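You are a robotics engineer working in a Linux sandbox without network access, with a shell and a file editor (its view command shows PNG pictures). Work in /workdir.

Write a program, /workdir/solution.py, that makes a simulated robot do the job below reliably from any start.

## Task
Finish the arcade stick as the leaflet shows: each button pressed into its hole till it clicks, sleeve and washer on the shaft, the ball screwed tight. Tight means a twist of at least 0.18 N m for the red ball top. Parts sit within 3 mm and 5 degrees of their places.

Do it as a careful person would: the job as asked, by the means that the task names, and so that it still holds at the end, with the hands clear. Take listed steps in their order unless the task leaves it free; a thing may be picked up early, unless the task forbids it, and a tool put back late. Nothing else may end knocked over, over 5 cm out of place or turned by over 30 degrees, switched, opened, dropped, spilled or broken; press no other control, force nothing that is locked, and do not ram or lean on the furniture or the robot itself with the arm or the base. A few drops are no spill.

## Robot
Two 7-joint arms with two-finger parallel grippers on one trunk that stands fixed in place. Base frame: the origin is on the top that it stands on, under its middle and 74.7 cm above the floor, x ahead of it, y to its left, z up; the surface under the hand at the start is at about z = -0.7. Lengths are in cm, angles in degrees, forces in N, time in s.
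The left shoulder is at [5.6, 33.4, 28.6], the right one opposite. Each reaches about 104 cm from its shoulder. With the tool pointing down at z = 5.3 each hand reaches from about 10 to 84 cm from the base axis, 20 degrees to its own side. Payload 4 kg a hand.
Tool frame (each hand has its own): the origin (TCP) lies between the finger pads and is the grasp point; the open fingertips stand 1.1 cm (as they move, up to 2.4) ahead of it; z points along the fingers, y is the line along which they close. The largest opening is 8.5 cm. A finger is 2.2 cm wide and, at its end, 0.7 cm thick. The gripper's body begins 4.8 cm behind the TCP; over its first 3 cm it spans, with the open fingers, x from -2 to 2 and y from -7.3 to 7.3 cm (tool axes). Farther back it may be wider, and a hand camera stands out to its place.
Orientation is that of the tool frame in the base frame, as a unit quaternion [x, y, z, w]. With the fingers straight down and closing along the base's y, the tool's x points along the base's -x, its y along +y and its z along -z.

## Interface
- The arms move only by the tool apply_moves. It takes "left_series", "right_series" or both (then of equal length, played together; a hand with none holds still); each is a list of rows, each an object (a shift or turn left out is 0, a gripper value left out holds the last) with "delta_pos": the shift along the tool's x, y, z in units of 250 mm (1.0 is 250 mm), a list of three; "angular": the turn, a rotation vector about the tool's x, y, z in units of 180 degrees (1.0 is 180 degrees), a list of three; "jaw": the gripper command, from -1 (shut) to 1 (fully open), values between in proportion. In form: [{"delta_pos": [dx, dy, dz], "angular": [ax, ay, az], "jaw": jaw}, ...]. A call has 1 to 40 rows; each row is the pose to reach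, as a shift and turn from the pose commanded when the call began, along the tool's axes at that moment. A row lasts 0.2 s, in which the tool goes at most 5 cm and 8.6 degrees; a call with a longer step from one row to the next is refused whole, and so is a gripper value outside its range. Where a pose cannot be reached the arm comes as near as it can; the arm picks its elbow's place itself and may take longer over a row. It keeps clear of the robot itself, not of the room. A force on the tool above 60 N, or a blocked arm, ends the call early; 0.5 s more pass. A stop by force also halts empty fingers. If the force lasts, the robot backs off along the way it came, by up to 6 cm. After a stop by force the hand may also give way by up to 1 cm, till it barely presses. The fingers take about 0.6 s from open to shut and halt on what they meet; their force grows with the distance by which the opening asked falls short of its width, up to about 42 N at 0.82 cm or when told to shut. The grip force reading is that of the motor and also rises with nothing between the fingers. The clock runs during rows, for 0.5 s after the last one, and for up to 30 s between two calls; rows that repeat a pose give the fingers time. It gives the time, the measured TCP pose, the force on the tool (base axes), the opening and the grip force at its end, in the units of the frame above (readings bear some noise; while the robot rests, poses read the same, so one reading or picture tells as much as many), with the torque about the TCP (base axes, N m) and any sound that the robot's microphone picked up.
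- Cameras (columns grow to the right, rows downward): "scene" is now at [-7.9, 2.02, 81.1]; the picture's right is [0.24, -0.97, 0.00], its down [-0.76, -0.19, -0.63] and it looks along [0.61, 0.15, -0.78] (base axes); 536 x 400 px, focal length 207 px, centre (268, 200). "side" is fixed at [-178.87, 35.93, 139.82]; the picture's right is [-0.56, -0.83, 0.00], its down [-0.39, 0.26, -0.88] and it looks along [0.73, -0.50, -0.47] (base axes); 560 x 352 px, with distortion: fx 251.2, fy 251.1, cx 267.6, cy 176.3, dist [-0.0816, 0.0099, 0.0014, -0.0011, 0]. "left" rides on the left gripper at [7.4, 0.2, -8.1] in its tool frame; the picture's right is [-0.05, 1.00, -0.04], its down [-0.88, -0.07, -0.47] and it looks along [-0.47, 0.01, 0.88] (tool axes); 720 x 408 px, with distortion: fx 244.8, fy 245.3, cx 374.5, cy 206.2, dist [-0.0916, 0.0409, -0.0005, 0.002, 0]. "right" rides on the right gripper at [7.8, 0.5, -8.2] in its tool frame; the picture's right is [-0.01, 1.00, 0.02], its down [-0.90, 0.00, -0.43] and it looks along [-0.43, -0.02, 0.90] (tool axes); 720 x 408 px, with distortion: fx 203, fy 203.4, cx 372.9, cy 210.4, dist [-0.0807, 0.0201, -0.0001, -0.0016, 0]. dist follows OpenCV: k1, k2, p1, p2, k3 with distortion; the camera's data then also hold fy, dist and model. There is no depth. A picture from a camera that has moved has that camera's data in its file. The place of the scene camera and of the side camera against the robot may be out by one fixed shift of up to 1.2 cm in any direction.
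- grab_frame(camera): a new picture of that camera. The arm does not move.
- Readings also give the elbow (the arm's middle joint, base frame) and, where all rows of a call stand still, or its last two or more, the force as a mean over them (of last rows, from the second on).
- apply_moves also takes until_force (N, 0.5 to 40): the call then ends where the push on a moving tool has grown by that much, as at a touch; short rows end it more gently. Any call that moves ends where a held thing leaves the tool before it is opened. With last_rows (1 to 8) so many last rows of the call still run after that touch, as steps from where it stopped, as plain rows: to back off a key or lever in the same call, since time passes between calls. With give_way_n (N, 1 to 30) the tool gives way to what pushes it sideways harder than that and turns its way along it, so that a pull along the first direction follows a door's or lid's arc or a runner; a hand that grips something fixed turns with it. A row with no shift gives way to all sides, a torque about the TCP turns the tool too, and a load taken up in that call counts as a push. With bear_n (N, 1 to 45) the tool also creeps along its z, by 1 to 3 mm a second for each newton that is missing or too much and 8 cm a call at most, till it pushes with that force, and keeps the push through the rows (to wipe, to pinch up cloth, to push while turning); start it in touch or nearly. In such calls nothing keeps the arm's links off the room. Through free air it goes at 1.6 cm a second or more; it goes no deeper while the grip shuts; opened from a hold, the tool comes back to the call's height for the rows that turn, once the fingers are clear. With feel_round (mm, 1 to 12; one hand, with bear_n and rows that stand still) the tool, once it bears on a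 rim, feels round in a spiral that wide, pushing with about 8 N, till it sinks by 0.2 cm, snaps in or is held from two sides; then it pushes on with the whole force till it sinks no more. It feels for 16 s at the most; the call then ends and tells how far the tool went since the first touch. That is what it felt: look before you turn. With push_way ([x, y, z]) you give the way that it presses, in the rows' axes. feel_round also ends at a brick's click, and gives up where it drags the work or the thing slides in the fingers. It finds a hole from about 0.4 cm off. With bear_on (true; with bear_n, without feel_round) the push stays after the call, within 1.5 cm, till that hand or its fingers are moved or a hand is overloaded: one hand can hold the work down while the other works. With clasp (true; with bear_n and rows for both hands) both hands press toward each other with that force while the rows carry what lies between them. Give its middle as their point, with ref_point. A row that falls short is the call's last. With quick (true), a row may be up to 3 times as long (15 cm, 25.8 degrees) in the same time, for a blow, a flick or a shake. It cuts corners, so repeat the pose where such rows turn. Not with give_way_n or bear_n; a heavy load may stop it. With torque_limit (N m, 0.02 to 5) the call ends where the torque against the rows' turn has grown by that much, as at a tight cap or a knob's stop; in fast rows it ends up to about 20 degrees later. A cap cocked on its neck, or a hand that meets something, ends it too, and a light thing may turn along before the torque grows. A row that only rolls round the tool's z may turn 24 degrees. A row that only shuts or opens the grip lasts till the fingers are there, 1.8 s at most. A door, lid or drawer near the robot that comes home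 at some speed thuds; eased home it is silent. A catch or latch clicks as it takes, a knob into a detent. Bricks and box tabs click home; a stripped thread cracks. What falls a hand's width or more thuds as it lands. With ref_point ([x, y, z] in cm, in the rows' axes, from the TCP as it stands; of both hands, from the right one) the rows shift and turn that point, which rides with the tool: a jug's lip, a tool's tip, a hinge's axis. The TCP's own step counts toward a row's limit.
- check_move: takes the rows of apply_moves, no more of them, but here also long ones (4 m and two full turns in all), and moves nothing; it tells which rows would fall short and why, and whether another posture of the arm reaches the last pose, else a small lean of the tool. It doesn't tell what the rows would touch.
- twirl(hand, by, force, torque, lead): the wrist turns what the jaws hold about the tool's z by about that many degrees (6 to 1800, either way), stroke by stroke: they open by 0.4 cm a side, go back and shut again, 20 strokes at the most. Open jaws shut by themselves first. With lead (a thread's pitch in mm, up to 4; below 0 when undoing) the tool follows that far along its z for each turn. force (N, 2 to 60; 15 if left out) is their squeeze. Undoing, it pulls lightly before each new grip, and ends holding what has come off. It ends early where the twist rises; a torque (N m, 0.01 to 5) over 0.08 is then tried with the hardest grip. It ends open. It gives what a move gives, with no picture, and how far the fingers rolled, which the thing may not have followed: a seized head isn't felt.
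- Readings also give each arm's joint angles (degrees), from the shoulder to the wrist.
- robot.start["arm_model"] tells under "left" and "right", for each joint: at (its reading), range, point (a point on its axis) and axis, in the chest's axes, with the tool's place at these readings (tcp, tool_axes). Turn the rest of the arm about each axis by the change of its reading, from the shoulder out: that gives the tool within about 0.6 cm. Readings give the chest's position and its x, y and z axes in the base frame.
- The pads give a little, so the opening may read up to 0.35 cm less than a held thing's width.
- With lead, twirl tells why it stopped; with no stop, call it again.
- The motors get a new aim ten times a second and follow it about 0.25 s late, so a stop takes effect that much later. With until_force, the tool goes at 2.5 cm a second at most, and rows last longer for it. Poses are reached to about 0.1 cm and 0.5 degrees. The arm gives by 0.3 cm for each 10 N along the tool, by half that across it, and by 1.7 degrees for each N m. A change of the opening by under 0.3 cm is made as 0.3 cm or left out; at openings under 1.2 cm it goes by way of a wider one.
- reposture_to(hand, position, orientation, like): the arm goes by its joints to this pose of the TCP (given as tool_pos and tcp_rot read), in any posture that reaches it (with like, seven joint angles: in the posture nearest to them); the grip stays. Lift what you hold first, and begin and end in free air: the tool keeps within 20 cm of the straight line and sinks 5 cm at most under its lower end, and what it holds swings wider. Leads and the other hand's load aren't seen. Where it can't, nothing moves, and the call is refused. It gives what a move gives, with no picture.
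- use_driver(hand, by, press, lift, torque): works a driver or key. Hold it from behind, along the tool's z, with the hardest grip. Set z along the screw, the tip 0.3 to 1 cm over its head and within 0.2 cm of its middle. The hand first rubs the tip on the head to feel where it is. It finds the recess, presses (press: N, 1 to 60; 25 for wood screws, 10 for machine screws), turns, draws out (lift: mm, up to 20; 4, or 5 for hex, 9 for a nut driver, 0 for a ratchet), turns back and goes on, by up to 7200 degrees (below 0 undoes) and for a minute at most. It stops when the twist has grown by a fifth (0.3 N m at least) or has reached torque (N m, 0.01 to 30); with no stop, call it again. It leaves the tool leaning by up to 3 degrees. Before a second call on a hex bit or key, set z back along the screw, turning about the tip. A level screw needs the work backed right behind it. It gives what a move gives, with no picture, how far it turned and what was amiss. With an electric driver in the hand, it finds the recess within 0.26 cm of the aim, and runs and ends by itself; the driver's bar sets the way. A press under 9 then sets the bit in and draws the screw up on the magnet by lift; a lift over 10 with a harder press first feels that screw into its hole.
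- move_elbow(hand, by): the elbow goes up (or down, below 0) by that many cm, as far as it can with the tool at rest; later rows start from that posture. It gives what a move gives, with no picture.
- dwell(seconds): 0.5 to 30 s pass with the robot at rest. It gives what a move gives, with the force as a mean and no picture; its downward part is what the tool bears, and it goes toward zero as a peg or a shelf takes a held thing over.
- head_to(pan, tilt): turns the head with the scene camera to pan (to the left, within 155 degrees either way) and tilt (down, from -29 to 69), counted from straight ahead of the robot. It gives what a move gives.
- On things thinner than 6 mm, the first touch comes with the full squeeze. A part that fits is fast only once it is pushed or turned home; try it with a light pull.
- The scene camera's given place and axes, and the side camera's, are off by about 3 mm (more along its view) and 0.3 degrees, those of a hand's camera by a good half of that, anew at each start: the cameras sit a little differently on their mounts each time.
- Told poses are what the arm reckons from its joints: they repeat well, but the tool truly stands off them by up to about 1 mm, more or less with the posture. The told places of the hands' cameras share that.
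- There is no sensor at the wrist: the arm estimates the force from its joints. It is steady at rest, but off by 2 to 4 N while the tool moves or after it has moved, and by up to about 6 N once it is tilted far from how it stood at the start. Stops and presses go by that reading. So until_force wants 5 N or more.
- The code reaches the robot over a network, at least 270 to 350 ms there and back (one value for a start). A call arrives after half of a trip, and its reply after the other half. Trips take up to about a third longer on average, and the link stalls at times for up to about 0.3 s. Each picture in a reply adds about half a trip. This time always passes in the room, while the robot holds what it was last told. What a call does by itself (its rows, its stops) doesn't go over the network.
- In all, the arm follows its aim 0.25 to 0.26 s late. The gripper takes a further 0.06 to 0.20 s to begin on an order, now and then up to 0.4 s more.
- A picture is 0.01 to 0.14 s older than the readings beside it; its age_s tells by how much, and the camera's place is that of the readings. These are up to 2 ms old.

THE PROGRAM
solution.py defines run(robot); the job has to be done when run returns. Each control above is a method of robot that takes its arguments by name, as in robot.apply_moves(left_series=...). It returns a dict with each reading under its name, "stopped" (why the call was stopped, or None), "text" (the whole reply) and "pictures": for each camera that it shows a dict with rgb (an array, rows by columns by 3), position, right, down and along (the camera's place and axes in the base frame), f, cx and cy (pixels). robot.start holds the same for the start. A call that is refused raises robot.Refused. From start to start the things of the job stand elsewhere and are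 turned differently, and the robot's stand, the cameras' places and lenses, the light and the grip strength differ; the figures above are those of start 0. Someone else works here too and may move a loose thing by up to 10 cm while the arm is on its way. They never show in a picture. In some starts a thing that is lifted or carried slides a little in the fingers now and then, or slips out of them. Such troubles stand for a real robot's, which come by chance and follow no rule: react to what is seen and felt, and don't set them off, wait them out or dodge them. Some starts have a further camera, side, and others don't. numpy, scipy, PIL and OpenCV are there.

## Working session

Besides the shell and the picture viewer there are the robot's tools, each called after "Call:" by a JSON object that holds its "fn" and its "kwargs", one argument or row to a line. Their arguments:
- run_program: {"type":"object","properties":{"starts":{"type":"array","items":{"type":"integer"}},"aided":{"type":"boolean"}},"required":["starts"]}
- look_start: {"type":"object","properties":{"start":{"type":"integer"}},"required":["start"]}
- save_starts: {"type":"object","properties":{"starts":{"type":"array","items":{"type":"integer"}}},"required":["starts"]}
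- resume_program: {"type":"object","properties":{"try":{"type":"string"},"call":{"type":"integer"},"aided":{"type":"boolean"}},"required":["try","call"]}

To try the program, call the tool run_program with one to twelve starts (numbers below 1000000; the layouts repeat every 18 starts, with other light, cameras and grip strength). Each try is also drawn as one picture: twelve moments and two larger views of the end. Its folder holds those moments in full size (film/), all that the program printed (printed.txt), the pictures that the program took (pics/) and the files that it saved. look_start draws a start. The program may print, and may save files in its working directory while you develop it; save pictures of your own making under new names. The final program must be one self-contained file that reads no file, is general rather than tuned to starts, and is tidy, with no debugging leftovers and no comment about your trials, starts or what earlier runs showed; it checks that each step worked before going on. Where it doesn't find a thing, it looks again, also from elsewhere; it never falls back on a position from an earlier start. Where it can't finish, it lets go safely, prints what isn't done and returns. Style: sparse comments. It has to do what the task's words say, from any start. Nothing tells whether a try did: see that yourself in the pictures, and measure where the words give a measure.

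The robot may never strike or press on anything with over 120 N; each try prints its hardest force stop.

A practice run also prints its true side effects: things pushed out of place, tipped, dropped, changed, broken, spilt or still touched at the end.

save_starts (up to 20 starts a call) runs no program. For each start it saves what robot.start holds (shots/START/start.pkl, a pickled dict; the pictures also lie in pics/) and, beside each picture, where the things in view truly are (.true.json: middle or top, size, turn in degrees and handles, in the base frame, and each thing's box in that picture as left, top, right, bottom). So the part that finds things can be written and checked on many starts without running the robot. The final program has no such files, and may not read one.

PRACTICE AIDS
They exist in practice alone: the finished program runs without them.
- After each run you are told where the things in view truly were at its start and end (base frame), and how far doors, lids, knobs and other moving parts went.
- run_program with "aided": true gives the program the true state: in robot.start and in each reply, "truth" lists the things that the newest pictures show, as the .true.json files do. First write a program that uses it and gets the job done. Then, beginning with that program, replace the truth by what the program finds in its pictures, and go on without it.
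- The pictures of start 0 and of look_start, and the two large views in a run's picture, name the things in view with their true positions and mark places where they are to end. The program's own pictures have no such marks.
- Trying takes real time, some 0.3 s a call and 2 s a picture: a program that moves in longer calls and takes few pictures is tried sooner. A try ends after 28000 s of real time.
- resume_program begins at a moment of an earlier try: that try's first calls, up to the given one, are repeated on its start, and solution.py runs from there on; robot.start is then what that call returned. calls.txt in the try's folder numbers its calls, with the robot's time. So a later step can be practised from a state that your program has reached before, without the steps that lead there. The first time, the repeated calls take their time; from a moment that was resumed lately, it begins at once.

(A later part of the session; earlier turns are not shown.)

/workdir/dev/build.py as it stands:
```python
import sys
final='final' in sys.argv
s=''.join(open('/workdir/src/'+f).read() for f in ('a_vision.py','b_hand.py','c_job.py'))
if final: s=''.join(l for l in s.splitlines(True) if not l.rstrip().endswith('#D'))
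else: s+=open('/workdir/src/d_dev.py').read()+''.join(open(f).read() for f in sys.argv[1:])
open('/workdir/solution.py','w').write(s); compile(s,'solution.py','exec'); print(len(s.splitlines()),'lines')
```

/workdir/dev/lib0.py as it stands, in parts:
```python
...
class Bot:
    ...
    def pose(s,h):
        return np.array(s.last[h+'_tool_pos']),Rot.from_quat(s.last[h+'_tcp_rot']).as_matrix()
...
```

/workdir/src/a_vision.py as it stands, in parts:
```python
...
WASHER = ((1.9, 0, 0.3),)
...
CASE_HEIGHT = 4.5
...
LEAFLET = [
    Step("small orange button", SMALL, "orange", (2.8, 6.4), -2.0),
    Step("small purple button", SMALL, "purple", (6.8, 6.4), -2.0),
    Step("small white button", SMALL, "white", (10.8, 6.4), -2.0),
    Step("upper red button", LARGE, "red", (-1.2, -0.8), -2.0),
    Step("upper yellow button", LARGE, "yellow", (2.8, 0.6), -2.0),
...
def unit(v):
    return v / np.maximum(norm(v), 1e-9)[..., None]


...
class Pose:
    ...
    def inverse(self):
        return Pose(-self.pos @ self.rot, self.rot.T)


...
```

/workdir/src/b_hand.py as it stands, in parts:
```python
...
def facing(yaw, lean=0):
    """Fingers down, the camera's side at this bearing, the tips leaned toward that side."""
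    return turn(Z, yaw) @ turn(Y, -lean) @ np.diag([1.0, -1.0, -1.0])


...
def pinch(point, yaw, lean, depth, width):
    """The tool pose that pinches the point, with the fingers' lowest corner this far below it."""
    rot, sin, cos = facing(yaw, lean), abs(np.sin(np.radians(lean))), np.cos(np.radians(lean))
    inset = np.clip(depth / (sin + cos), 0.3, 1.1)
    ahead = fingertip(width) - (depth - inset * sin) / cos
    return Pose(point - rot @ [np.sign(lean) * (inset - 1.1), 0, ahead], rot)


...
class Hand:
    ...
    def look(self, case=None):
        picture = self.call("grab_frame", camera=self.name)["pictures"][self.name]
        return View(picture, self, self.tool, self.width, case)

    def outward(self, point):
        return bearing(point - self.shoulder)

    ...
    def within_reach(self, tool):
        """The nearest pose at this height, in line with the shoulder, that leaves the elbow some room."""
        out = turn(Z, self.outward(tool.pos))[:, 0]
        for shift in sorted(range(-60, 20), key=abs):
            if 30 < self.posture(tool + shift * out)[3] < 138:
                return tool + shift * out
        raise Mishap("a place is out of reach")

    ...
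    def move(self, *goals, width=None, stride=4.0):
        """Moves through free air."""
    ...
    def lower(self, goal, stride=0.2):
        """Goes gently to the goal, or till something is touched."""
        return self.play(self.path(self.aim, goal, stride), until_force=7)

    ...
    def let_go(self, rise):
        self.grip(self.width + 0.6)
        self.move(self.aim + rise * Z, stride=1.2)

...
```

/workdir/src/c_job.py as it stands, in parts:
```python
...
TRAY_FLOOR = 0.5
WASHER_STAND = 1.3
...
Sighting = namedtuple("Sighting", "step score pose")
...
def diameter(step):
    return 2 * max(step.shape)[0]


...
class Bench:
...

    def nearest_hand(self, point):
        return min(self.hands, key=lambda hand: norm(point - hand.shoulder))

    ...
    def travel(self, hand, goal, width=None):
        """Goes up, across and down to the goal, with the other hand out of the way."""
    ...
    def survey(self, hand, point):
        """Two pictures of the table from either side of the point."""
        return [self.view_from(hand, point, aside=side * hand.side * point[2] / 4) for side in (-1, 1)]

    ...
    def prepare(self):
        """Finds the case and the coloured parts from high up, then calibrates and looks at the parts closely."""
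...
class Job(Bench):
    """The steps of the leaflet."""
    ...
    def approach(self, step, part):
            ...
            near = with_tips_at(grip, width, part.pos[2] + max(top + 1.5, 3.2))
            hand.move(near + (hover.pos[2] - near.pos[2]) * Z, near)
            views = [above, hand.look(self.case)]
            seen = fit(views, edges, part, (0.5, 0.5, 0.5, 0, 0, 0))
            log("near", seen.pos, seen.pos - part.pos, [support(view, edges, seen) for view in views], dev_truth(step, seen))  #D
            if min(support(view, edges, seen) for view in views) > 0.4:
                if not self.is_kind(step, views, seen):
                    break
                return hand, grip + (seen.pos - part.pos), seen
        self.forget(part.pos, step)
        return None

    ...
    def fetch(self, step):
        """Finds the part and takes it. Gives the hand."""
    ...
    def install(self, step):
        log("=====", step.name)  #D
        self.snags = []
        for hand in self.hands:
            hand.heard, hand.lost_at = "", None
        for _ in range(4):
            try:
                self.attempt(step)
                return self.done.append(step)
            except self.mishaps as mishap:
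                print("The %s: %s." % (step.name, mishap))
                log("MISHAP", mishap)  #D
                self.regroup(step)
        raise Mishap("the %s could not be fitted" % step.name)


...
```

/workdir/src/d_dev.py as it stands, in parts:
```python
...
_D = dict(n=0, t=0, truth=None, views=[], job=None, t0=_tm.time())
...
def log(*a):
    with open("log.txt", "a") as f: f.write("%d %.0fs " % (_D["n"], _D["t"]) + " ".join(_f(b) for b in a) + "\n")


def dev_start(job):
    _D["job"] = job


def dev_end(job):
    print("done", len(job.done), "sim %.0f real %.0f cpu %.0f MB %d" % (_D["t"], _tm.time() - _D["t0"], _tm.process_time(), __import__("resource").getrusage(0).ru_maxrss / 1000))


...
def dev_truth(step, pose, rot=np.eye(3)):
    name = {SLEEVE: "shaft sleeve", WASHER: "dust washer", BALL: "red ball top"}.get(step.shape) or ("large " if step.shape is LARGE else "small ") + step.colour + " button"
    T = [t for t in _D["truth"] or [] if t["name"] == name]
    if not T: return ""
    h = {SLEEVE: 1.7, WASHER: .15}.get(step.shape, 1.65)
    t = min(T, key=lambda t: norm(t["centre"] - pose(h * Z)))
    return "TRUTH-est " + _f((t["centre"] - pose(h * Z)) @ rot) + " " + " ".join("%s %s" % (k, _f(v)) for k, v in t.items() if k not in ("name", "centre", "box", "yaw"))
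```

```bash
cd /workdir && sed -n '/===== small purple/,/===== small white/p' runs/015_start19/log.txt | cut -c1-190; for s in 19 0; do grep -E "inserted|in_place|touched|feel|felt|slide" runs/015_start$s/log.txt | sed 's/size.*//; s/held \[[^]]*\]//' | cut -c1-330 | awk '{printf "%s | ", $0; if(/in_place/) print ""}' | sed 's/TRUTH-est/T/g; s/[0-9]*s //g'; done
```

```text
74 180s ===== small purple button
74 180s candidates [[1.02 [67.30 -26.60 0.27]]]
74 180s plan right 0.14 twist 0.00 z [0.00 0.00 -1.00] gap 2.69 9.00 strain 0.00
77 184s above [[0.74 [67.32 -26.60 0.35]]]
77 184s plan right 0.14 twist 0.00 z [0.00 0.00 -1.00] gap 2.59 1.25 strain 0.00
79 187s near [67.33 -26.59 0.44] [0.01 0.02 0.09] [0.74 0.80] TRUTH-est [0.07 -0.01 0.01] size [2.80 2.80 3.30] tilt 0 foot_top_z [0.40 3.70]
83 193s held [-0.04 0.00 3.22] slide 0.00 0.58 0.58 TRUTH-est [0.08 0.08 -0.01] size [2.80 2.80 3.30] tilt 0 foot_top_z [0.40 3.70]
85 199s EVENT stopped in row 15 (right hand): the held thing left the tool; the commanded pose is now the measured one  [] [47.88 -15.42 10.03]
85 199s MISHAP stopped in row 15 (right hand): the held thing left the tool; the commanded pose is now the measured one
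88 203s seek_case [50.54 -8.18 4.38] 0.89
88 203s plan right 0.27 twist -50.00 z [0.00 0.00 -1.00] gap 0.85 9.00 strain 0.00
90 207s track_case [-0.00 0.01 -0.00] -0.05 0.95
91 207s in_place 0.04 [-0.00 0.01 1.06] white TRUTH-est [11.68 -10.77 2.07] size [2.80 2.80 3.30] tilt 0 foot_top_z [4.40 7.70]
91 207s candidates [[1.50 [47.86 -15.41 4.38]]]
91 207s plan right 0.14 twist 0.00 z [0.00 0.00 -1.00] gap 2.05 9.00 strain 0.00
94 212s above []
98 218s search [[0.69 [52.83 -18.33 4.31]]]
98 218s plan right 0.14 twist 0.00 z [0.00 0.00 -1.00] gap 3.87 9.00 strain 0.00
100 221s above [[0.73 [52.86 -18.31 4.39]]]
100 221s plan right 0.14 twist 0.00 z [0.00 0.00 -1.00] gap 3.84 9.00 strain 0.00
102 225s near [52.86 -18.32 4.42] [-0.00 -0.01 0.03] [0.72 0.70] TRUTH-est [0.04 0.02 0.03] size [2.80 2.80 3.30] tilt 0 foot_top_z [4.40 7.70]
106 230s held [-0.02 0.00 3.21] slide 0.00 0.49 0.49 TRUTH-est [0.03 0.02 -0.02] size [2.80 2.80 3.30] tilt 0 foot_top_z [4.40 7.70]
110 237s held [-0.02 0.00 3.21] slide 0.00 0.69 0.69 TRUTH-est [0.05 0.09 -0.00] size [2.80 2.80 3.30] tilt 0 foot_top_z [6.00 9.30]
110 237s track_case [-0.01 -0.01 0.00] 0.01 0.92
112 241s inserted -0.55 -0.06 [1.00 0.50 -1.90]
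115 244s in_place 0.83 [0.01 -0.01 0.18] purple TRUTH-est [0.09 0.03 0.17] size [2.80 2.80 3.30] tilt 0 foot_top_z [2.50 5.90]
118 250s press 0.16 [-0.10 0.20 -2.00]
119 252s press 0.12 [-5.10 -3.70 19.70]
120 254s pressed 0.03 [-6.20 -3.10 31.30] True
121 256s ===== small white button
60  slide 0.00 0.77 0.77 T [0.10 0.03 0.17]  | 64  slide 0.00 0.55 0.55 T [0.09 0.02 0.06]  | 66 inserted -0.60 -0.03 [-0.40 1.80 -2.80] | 69 in_place 0.93 [0.00 -0.01 0.10] orange T [0.09 0.09 0.17]  | 
83  slide 0.00 0.58 0.58 T [0.08 0.08 -0.01]  | 91 in_place 0.04 [-0.00 0.01 1.06] white T [11.68 -10.77 2.07]  | 
106  slide 0.00 0.49 0.49 T [0.03 0.02 -0.02]  | 110  slide 0.00 0.69 0.69 T [0.05 0.09 -0.00]  | 112 inserted -0.55 -0.06 [1.00 0.50 -1.90] | 115 in_place 0.83 [0.01 -0.01 0.18] purple T [0.09 0.03 0.17]  | 
130  slide 0.00 0.47 0.47 T [0.04 0.02 0.02]  | 134  slide 0.00 0.44 0.44 T [-0.04 -0.04 -0.01]  | 136 inserted -0.52 0.02 [-0.20 1.00 -3.50] | 139 in_place 0.85 [0.02 0.00 0.16] white T [0.09 0.03 0.17]  | 
154  slide 0.00 0.72 0.72 T [0.02 0.01 -0.03]  | 158  slide 0.00 0.76 0.76 T [0.04 0.05 -0.05]  | 160 inserted -0.52 0.03 [-0.60 -0.10 1.80] | 163 in_place 0.85 [0.01 -0.00 0.23] red T [0.06 -0.00 0.17]  | 
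178  slide 0.00 0.65 0.65 T [0.00 -0.04 0.02]  | 182  slide 0.00 0.70 0.70 T [0.02 -0.04 -0.04]  | 184 inserted -0.38 0.07 [-0.70 -0.30 0.60] | 187 in_place 0.87 [-0.01 -0.01 0.20] yellow T [-0.01 -0.03 0.17]  | 
203  slide 0.00 0.61 0.61 T [-0.01 -0.01 0.00]  | 207  slide 0.00 0.57 0.57 T [0.02 0.01 -0.06]  | 209 inserted -0.45 0.04 [-0.80 -0.60 0.90] | 212 in_place 0.78 [0.01 -0.01 0.23] green T [0.00 -0.06 0.17]  | 
227  slide 0.00 0.64 0.64 T [0.06 -0.02 -0.01]  | 231  slide 0.00 0.52 0.52 T [0.04 -0.01 0.04]  | 233 inserted -0.58 0.00 [-0.60 -0.50 1.70] | 236 in_place 0.81 [0.02 0.01 0.11] blue T [0.08 0.01 0.17]  | 
251  slide 0.00 0.39 0.39 T [0.03 0.01 -0.07]  | 255  slide 0.00 0.56 0.56 T [0.01 0.07 -0.05]  | 257 inserted -0.54 0.01 [0.80 -0.10 1.20] | 260 in_place 0.82 [0.02 -0.01 0.01] white T [0.16 -0.02 0.17]  | 
275  slide 0.00 0.57 0.57 T [0.07 -0.06 0.10]  | 279  slide 0.00 0.70 0.70 T [0.14 0.03 0.15]  | 281 inserted -0.49 0.06 [-0.80 -0.40 1.10] | 284 in_place 0.88 [-0.00 0.01 0.14] red T [0.04 0.02 0.17]  | 
299  slide 0.00 0.62 0.62 T [0.04 -0.02 -0.00]  | 303  slide 0.00 0.61 0.61 T [-0.02 -0.08 -0.09]  | 305 inserted -0.56 0.03 [-0.30 -0.50 1.80] | 308 in_place 0.90 [0.03 -0.01 0.15] yellow T [0.03 -0.02 0.17]  | 
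324  slide 0.00 0.58 0.58 T [0.01 0.05 -0.06]  | 328  slide 0.00 0.59 0.59 T [0.02 0.04 -0.03]  | 330 inserted -0.48 0.02 [0.40 -0.90 1.60] | 333 in_place 0.84 [-0.02 -0.00 0.09] green T [-0.06 -0.07 0.17]  | 
347  slide 0.00 0.52 0.52 T [0.11 0.01 0.09]  | 351  slide 0.00 0.57 0.57 T [0.07 0.09 0.13]  | 353 inserted 0.27 -0.03 [-0.90 0.90 -0.40] | 356 in_place 0.58 [0.00 0.01 0.00] black T [0.09 0.13 0.02]  | 
364  slide 0.00 0.70 0.70 T [0.10 0.04 0.09]  | 368  slide 0.00 0.65 0.65 T [0.06 0.09 0.08]  | 370 inserted 0.98 0.03 [-1.00 2.20 -1.50] | 373 in_place 0.90 [-0.00 0.04 -0.27] black T [0.12 0.13 0.07]  | 
382  slide 0.00 0.85 0.85 T [0.08 0.06 0.14]  | 386  slide 0.00 0.74 0.74 T [0.02 0.09 0.14]  | 388 feel 3.91 | 389 felt [0.08 -0.05 3.89] stopped in row 5 (right hand): it sank and bearagain, or iheld from two sides; the commanded pose inow the measured one | 389 inserted 3.89 0.28 [0.90 2.30 -2.20] | 393 in_place 0.92 [0.04 -0.00 0.38] red T [0.13 0.01 0.57]  | 
402 in_place 0.90 [0.00 0.00 -0.11] red T [0.13 0.01 -0.03]  | 
60  slide 0.00 0.66 0.66 T [-0.00 0.02 -0.30]  | 64  slide 0.00 0.48 0.48 T [-0.09 -0.00 -0.28]  | 66 inserted -0.46 0.00 [-0.30 0.50 0.80] | 69 in_place 0.95 [-0.00 -0.01 0.27] orange T [-0.07 -0.07 0.12]  | 
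84  slide 0.00 0.60 0.60 T [-0.08 -0.05 -0.33]  | 88  slide 0.15 0.42 0.74 T [-0.13 0.00 -0.29]  | 90 inserted -0.70 -0.01 [1.00 -0.40 1.20] | 93 in_place 0.84 [0.01 -0.01 0.06] purple T [0.05 -0.01 0.12]  | 
107  slide 0.00 0.55 0.55 T [-0.01 0.00 -0.10]  | 111  slide 0.00 0.46 0.46 T [0.06 0.03 0.04]  | 113 inserted -0.52 0.08 [0.10 0.50 0.60] | 116 in_place 0.85 [0.02 0.01 0.12] white T [0.08 -0.07 0.12]  | 
131  slide 0.00 0.78 0.78 T [-0.02 -0.02 0.07]  | 135  slide 0.00 0.66 0.66 T [-0.02 0.02 0.02]  | 137 inserted -0.34 0.21 [-2.40 -0.30 2.20] | 140 in_place 0.80 [-0.02 -0.01 0.16] red T [-0.09 0.04 0.12]  | 
154  slide 0.00 0.72 0.72 T [-0.02 0.03 0.02]  | 158  slide 0.00 0.76 0.76 T [-0.03 0.04 0.11]  | 160 inserted -0.58 -0.02 [0.20 0.60 1.40] | 163 in_place 0.86 [-0.01 -0.01 0.16] yellow T [-0.02 0.03 0.12]  | 
178  slide 0.00 0.60 0.60 T [-0.00 -0.06 0.11]  | 182  slide 0.00 0.45 0.45 T [0.02 0.03 0.21]  | 184 inserted -0.44 0.07 [-1.40 1.30 1.80] | 187 in_place 0.78 [0.02 0.01 0.10] green T [0.00 0.06 0.12]  | 
202  slide 0.00 0.68 0.68 T [0.05 -0.05 0.11]  | 206  slide 0.00 0.56 0.56 T [0.07 0.07 0.16]  | 208 inserted -0.49 0.06 [-0.50 0.00 -0.80] | 211 in_place 0.81 [-0.02 -0.02 0.12] blue T [-0.04 -0.01 0.12]  | 
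227  slide 0.00 0.57 0.57 T [-0.07 0.04 -0.05]  | 231  slide 0.00 0.58 0.58 T [-0.07 0.05 0.02]  | 233 inserted -0.63 -0.06 [-0.10 0.90 1.80] | 236 in_place 0.85 [-0.01 -0.00 0.31] white T [-0.17 0.03 0.12]  | 
250  slide 0.00 0.58 0.58 T [0.03 -0.06 0.09]  | 254  slide 0.00 0.65 0.65 T [0.05 0.09 0.16]  | 256 inserted -0.41 0.12 [-1.20 0.90 2.90] | 259 in_place 0.89 [-0.01 -0.02 0.13] red T [-0.04 0.05 0.12]  | 
274  slide 0.00 0.55 0.55 T [0.06 -0.00 0.05]  | 278  slide 0.00 0.44 0.44 T [-0.04 -0.02 0.06]  | 280 inserted -0.62 -0.03 [-1.10 -0.10 -0.50] | 283 in_place 0.88 [0.02 -0.00 0.09] yellow T [-0.01 0.04 0.12]  | 
298  slide 0.00 0.61 0.61 T [0.01 0.01 -0.02]  | 302  slide 0.00 0.43 0.43 T [-0.02 0.09 0.05]  | 304 inserted -0.56 -0.05 [1.60 -0.90 -0.50] | 307 in_place 0.78 [0.03 0.01 0.05] green T [0.10 0.09 0.12]  | 
322  slide 0.00 0.56 0.56 T [0.03 -0.04 0.03]  | 326  slide 0.00 0.62 0.62 T [-0.00 -0.04 0.06]  | 328 inserted 0.33 0.03 [-0.40 -0.60 0.80] | 331 in_place 0.59 [0.02 -0.02 -0.10] black T [0.06 -0.02 -0.03]  | 
339  slide 0.00 0.54 0.54 T [-0.06 0.05 -0.08]  | 343  slide 0.00 0.59 0.59 T [-0.10 -0.11 -0.07]  | 345 inserted 1.06 0.03 [-0.20 0.30 0.80] | 348 in_place 0.88 [-0.00 -0.01 0.03] black T [-0.02 -0.04 -0.08]  | 
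357  slide 0.00 0.82 0.82 T [0.03 0.08 0.35]  | 361  slide 0.00 0.60 0.60 T [0.11 0.05 0.33]  | 363 feel 3.68 | 364 felt [-0.05 -0.14 3.57] stopped in row 5 (right hand): it sank and bearagain, or iheld from two sides; the commanded pose inow the measured one | 364 inserted 3.57 -0.04 [-2.50 -2.30 2.50] | 368 in_place 0.94 [-0.01 -0.03 0.32] red T [-0.01 -0.11 0.52]  | 
377 in_place 0.88 [-0.02 -0.06 -0.08] red T [-0.01 -0.11 -0.08]  | 
```

```bash
cd /workdir && python3 - <<'E'
s=open('src/d_dev.py').read()
s+='''

def dev_state(job):
    P = lambda p: (p.pos.tolist(), p.rot.tolist())
    state = dict(case=P(job.case), mounts=[P(h.mount) for h in job.hands], done=len(job.done), loose=[(LEAFLET.index(e.step), float(e.score), P(e.pose)) for e in job.loose], ground=getattr(job, "ground", np.zeros(0)).tolist())
    with open("states.txt", "a") as f: f.write("%d %r\\n" % (_D["n"], state))


def dev_restore(job, state):
    job.case = Pose(*state["case"]); job.done = LEAFLET[:state["done"]]; job.ground = np.array(state["ground"])
    for h, m in zip(job.hands, state["mounts"]): h.mount = Pose(*m)
    job.loose = [Sighting(LEAFLET[i], s, Pose(*p)) for i, s, p in state["loose"]]
'''
open('src/d_dev.py','w').write(s)
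s=open('src/c_job.py').read()
s=s.replace('''        log("=====", step.name)  #D
''','''        log("=====", step.name); dev_state(self)  #D
''')
s=s.replace('''                    break
                return hand, grip + (seen.pos - part.pos), seen
''','''                    break
                seen = self.settled(seen)
                return hand, grip + (seen.pos - part.pos), seen
''')
s=s.replace('''    def nearest_hand(self, point):''','''    def settled(self, part):
        """The pose on the surface that the part is seen to stand on; pictures tell heights less well than places."""
        for height in (CASE_HEIGHT, WASHER_STAND, TRAY_FLOOR, 0):
            if abs(part.pos[2] - self.table - height) < 0.4:
                return Pose([*part.pos[:2], self.table + height], part.rot)
        return part

    def nearest_hand(self, point):''')
open('src/c_job.py','w').write(s)
E
cat > tmp/x2.py <<'E'


def tip_over(job, step, spot, lean, drop=0.4, around=False):
    """Takes a part and lets it go leaning over the spot."""
    log("===== scatter", step.name)
    hand = job.fetch(step)
    if spot is None: spot = (hand.taken_at * hand.held).pos
    tool = Pose(rot=facing(hand.outward(spot) - 70 * hand.side * 0, lean))
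    mid = step.shape[-1][2] / 2 * Z
    tool += spot + (max(diameter(step) / 2, mid[2]) + 0.3 + drop) * Z - (tool * hand.held)(mid)
    if step.shape is WASHER: tool += -1.2 * Z
    job.travel(hand, tool + 4 * Z); hand.lower(tool, 0.6)
    hand.grip(hand.width + 1.5); hand.move(hand.aim + 6 * Z)
    point = np.array([*spot[:2], job.table + 20])
    job.survey(hand, point)
    log("scattered", dev_truth(step, Pose(spot)))
    return hand


def run(robot):
    job = Job(robot); dev_start(job)
    job.prepare()
    L = LEAFLET
    rt = np.median([e.pose.pos for e in job.loose if e.pose.pos[1] < -5], 0); lt = np.median([e.pose.pos for e in job.loose if e.pose.pos[1] > -5], 0)
    c = job.case.pos * (1, 1, 0) + job.table * Z
    front = np.cross(Z, unit(rt - lt))
    tip_over(job, L[0], None, 50)
    tip_over(job, L[1], c + 17 * front + 8 * unit(rt - lt), 50)
    tip_over(job, L[2], job.case([-7, 5.5, 0]), 40, 0.1)
    tip_over(job, L[7], None, 40)
    tip_over(job, L[3], None, 40)
    tip_over(job, L[11], c + 17 * front + 16 * unit(rt - lt), 45)
    tip_over(job, L[12], c + 16 * front, 0)
    hand = tip_over(job, L[13], None, 62, 0.0)
    for k in range(2):
        ball = np.array([t for t in _D["truth"] if "ball" in t["name"]][0]["centre"])
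        for twist, lean, back in ((0, 0, 0), (-90, 0, 0), (90, 0, 0), (-120, 0, 3), (0, 0, 3), (120, 0, 3), (0, 45, 0)):
            rot = facing(hand.outward(ball) + twist, lean)
            job.travel(hand, hand.within_reach(Pose(ball - 6 * rot[:, 2] + back * rot[:, 0], rot)), 8.5); hand.look()
        if k: break
        grip = pinch(ball, hand.outward(ball), 8, 1.0, 3.5)
        job.travel(hand, grip + 4 * Z, 4.7); hand.lower(grip, 0.5); hand.grip(3.05)
        end = Pose(ball, facing(hand.outward(ball), 62)) * Pose(ball, grip.rot).inverse() * grip
        hand.move(grip + 2 * Z, end + 2 * Z, stride=1); hand.lower(end, 0.4); hand.let_go(5)
        job.survey(hand, ball + 19 * Z)
        log("scattered", dev_truth(L[13], Pose(ball - 1.65 * Z)))
    dev_state(job)
    dev_end(job)
E
python3 dev/build.py tmp/x2.py
```

```text
1383 lines
```

Call:
{"fn": "run_program", "kwargs": {
  "starts": [11,7,3],
  "aided": true
}}

```text
start 11: the program crashed; ended at 242 s after 109 calls; force stops 0; side effects: arcade leaflet is still touched; picture: runs/016_start11/film.png
truly, at the start (base frame, cm): arcade stick case middle [42.5, -0.2, 4.2], turned 133.0 degrees; shaft sleeve middle [59.6, -24.5, 2.0], turned -121.0 degrees; dust washer middle [68.0, -19.4, 1.3], turned -46.0 degrees; large red button middle [16.1, 9.6, 2.0], turned 121.0 degrees; large yellow button middle [27.8, 20.0, 2.0], turned 39.0 degrees; large green button middle [23.8, 22.8, 2.0], turned -65.0 degrees; large blue button middle [40.1, 26.3, 1.5], turned -30.0 degrees; large white button middle [18.4, 18.3, 2.0], turned -39.0 degrees; large red button middle [25.7, 11.8, 2.0], turned -34.0 degrees; large yellow button middle [31.1, 32.8, 1.5], turned 176.0 degrees; large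 green button middle [21.1, 5.4, 2.0], turned 81.0 degrees; small orange button middle [70.7, -7.5, 2.0], turned 19.0 degrees; small purple button middle [65.0, -14.1, 2.0], turned -60.0 degrees; small white button middle [59.2, -15.8, 2.0], turned -114.0 degrees; red ball top middle [74.2, -13.0, 2.0], turned 58.0 degrees; arcade stick leaflet middle [24.4, -21.5, 13.1], turned 153.0 degrees
truly, at the end (base frame, cm): arcade stick case middle [42.5, -0.2, 4.2], turned 133.0 degrees; large red button middle [16.1, 9.6, 2.0], turned 121.0 degrees; large yellow button middle [27.8, 20.0, 2.0], turned 39.0 degrees; large green button middle [23.8, 22.8, 2.0], turned -65.0 degrees; large blue button middle [40.1, 26.3, 1.5], turned -30.0 degrees; large white button middle [18.4, 18.3, 2.0], turned -39.0 degrees; large red button middle [25.7, 11.8, 2.0], turned -34.0 degrees; large yellow button middle [31.1, 32.8, 1.5], turned 176.0 degrees; large green button middle [21.1, 5.4, 2.0], turned 81.0 degrees; small orange button middle [69.3, -8.4, 1.7], turned 128.0 degrees; small white button middle [42.7, -9.6, 5.7], turned -54.0 degrees; button tray middle [23.3, 17.3, 0.4], turned 141.0 degrees; arcade stick leaflet middle [24.1, -21.5, 13.1], turned 153.0 degrees; planet tray middle [-5.5, 21.5, -22.6], turned 142.0 degrees
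Traceback (most recent call last):
  File "solution.py", line 1365, in run
    tip_over(job, L[7], None, 40)
    ~~~~~~~~^^^^^^^^^^^^^^^^^^^^^
  File "solution.py", line 1341, in tip_over
    hand = job.fetch(step)
  File "solution.py", line 1099, in fetch
    found = self.approach(step, guess)
  File "solution.py", line 1057, in approach
    hand.move(near + (hover.pos[2] - near.pos[2]) * Z, near)
    ~~~~~~~~~^^^^^^^^^^^^^^^^^^^^^^^^^^^^^^^^^^^^^^^^^^^^^^^
  File "solution.py", line 622, in move
    raise Mishap(stopped)
<run_path>.Mishap: stopped in row 8 (right hand): the arm was blocked (upper arm on something outside); the commanded pose is now the measured one

start 7: the program ran to its end; ended at 495 s after 238 calls; force stops 0; side effects: none; picture: runs/016_start7/film.png
truly, at the start (base frame, cm): arcade stick case middle [45.6, -5.4, 3.5], turned 139.0 degrees; shaft sleeve middle [66.6, -31.8, 1.3], turned 111.0 degrees; dust washer middle [71.9, -24.6, 0.6], turned 119.0 degrees; large red button middle [24.6, 17.9, 1.3], turned -132.0 degrees; large yellow button middle [33.1, 10.1, 1.3], turned 6.0 degrees; large green button middle [32.1, 20.7, 1.3], turned -119.0 degrees; large blue button middle [27.4, 6.0, 1.3], turned -152.0 degrees; large white button middle [21.5, 12.3, 1.3], turned -80.0 degrees; large red button middle [37.9, 21.2, 1.3], turned 166.0 degrees; large yellow button middle [36.3, 16.4, 1.3], turned 173.0 degrees; large green button middle [34.9, 25.4, 1.3], turned 95.0 degrees; small orange button middle [59.4, -25.9, 1.3], turned 82.0 degrees; small purple button middle [70.5, -13.7, 1.3], turned -120.0 degrees; small white button middle [66.7, -21.7, 1.3], turned 47.0 degrees; red ball top middle [75.5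, -16.5, 1.3], turned 57.0 degrees; arcade stick leaflet middle [27.9, -24.3, 12.4], turned 133.0 degrees
truly, at the end (base frame, cm): arcade stick case middle [45.6, -5.5, 3.5], turned 139.0 degrees; shaft sleeve middle [67.7, -7.7, -0.2], turned 111.0 degrees; dust washer middle [58.0, 4.5, -0.7], turned 146.0 degrees; large red button middle [24.6, 17.9, 1.3], turned -132.0 degrees; large yellow button middle [33.1, 10.1, 1.3], turned 6.0 degrees; large green button middle [32.1, 20.7, 1.3], turned -119.0 degrees; large blue button middle [27.4, 6.0, 1.3], turned -152.0 degrees; large white button middle [22.0, 13.5, 1.3], turned -125.0 degrees; large red button middle [42.0, 21.2, 1.3], turned 62.0 degrees; large yellow button middle [36.3, 16.4, 1.3], turned 173.0 degrees; large green button middle [34.9, 25.4, 1.3], turned 95.0 degrees; small orange button middle [58.9, -26.3, 1.0], turned 98.0 degrees; small purple button middle [63.0, -1.4, 0.5], turned -87.0 degrees; small white button middle [46.6, -15.0, 5.0], turned 98.0 degrees; red ball top middle [74.6, -17.0, 1.3], turned -172.0 degrees; stick parts tray middle [68.8, -22.8, 0.0], turned 146.0 degrees
done 0 sim 494 real 484 cpu 32 MB 187

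start 3: the program crashed; ended at 478 s after 229 calls; force stops 0; side effects: as little1 on the floor; as washer on the floor; arcade leaflet is still touched; picture: runs/016_start3/film.png
truly, at the start (base frame, cm): arcade stick case middle [50.6, -4.0, 3.4], turned 41.0 degrees; shaft sleeve middle [57.1, -32.5, 1.2], turned 130.0 degrees; dust washer middle [65.4, -26.4, 0.5], turned 116.0 degrees; large red button middle [22.6, 11.2, 1.2], turned 174.0 degrees; large yellow button middle [39.7, 24.4, 1.2], turned 83.0 degrees; large green button middle [27.1, 17.4, 1.2], turned 3.0 degrees; large blue button middle [34.8, 16.9, 1.2], turned 164.0 degrees; large white button middle [30.1, 22.3, 1.2], turned 14.0 degrees; large red button middle [26.7, 3.9, 1.2], turned 83.0 degrees; large yellow button middle [48.9, 19.1, 0.7], turned 47.0 degrees; large green button middle [30.1, 12.5, 1.2], turned -10.0 degrees; small orange button middle [54.8, -23.1, 1.2], turned 1.0 degrees; small purple button middle [64.7, -15.1, 1.2], turned 128.0 degrees; small white button middle [61.7, -20.3, 1.2], turned -46.0 degrees; red ball top middle [69.9, -20.4, 1.2], turned -4.0 degrees; arcade stick leaflet middle [24.7, -22.5, 12.3], turned 123.0 degrees
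truly, at the end (base frame, cm): arcade stick case middle [50.6, -4.0, 3.4], turned 41.0 degrees; shaft sleeve middle [73.1, -4.7, -0.3], turned 114.0 degrees; dust washer middle [118.3, 48.7, -74.8], turned 179.0 degrees; large red button middle [22.6, 11.2, 1.2], turned 174.0 degrees; large yellow button middle [39.7, 24.4, 1.2], turned 83.0 degrees; large green button middle [27.1, 17.4, 1.2], turned 3.0 degrees; large blue button middle [34.8, 16.9, 1.2], turned 164.0 degrees; large white button middle [30.2, 20.7, 1.2], turned -26.0 degrees; large red button middle [35.8, -0.8, 0.7], turned 49.0 degrees; large yellow button middle [48.9, 19.1, 0.7], turned 47.0 degrees; large green button middle [30.1, 12.5, 1.2], turned -10.0 degrees; small orange button middle [53.8, -23.3, 0.8], turned 95.0 degrees; small purple button middle [65.7, 3.2, -73.3], turned 71.0 degrees; small white button middle [40.9, -5.1, 4.9], turned -45.0 degrees; red ball top middle [66.9, -20.8, 1.2], turned -149.0 degrees; stick parts tray middle [63.1, -23.3, -0.1], turned 128.0 degrees
Traceback (most recent call last):
  File "solution.py", line 1374, in run
    job.travel(hand, hand.within_reach(Pose(ball - 6 * rot[:, 2] + back * rot[:, 0], rot)), 8.5); hand.look()
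    ~~~~~~~~~~^^^^^^^^^^^^^^^^^^^^^^^^^^^^^^^^^^^^^^^^^^^^^^^^^^^^^^^^^^^^^^^^^^^^^^^^^^^^^^^^^^
  File "solution.py", line 807, in travel
    hand.move(*way, width=width, stride=2.0 if hand.held else 4.0)
    ~~~~~~~~~^^^^^^^^^^^^^^^^^^^^^^^^^^^^^^^^^^^^^^^^^^^^^^^^^^^^^
  File "solution.py", line 622, in move
    raise Mishap(stopped)
<run_path>.Mishap: stopped in row 18 (right hand): the arm was blocked (upper arm on something outside); the commanded pose is now the measured one
```

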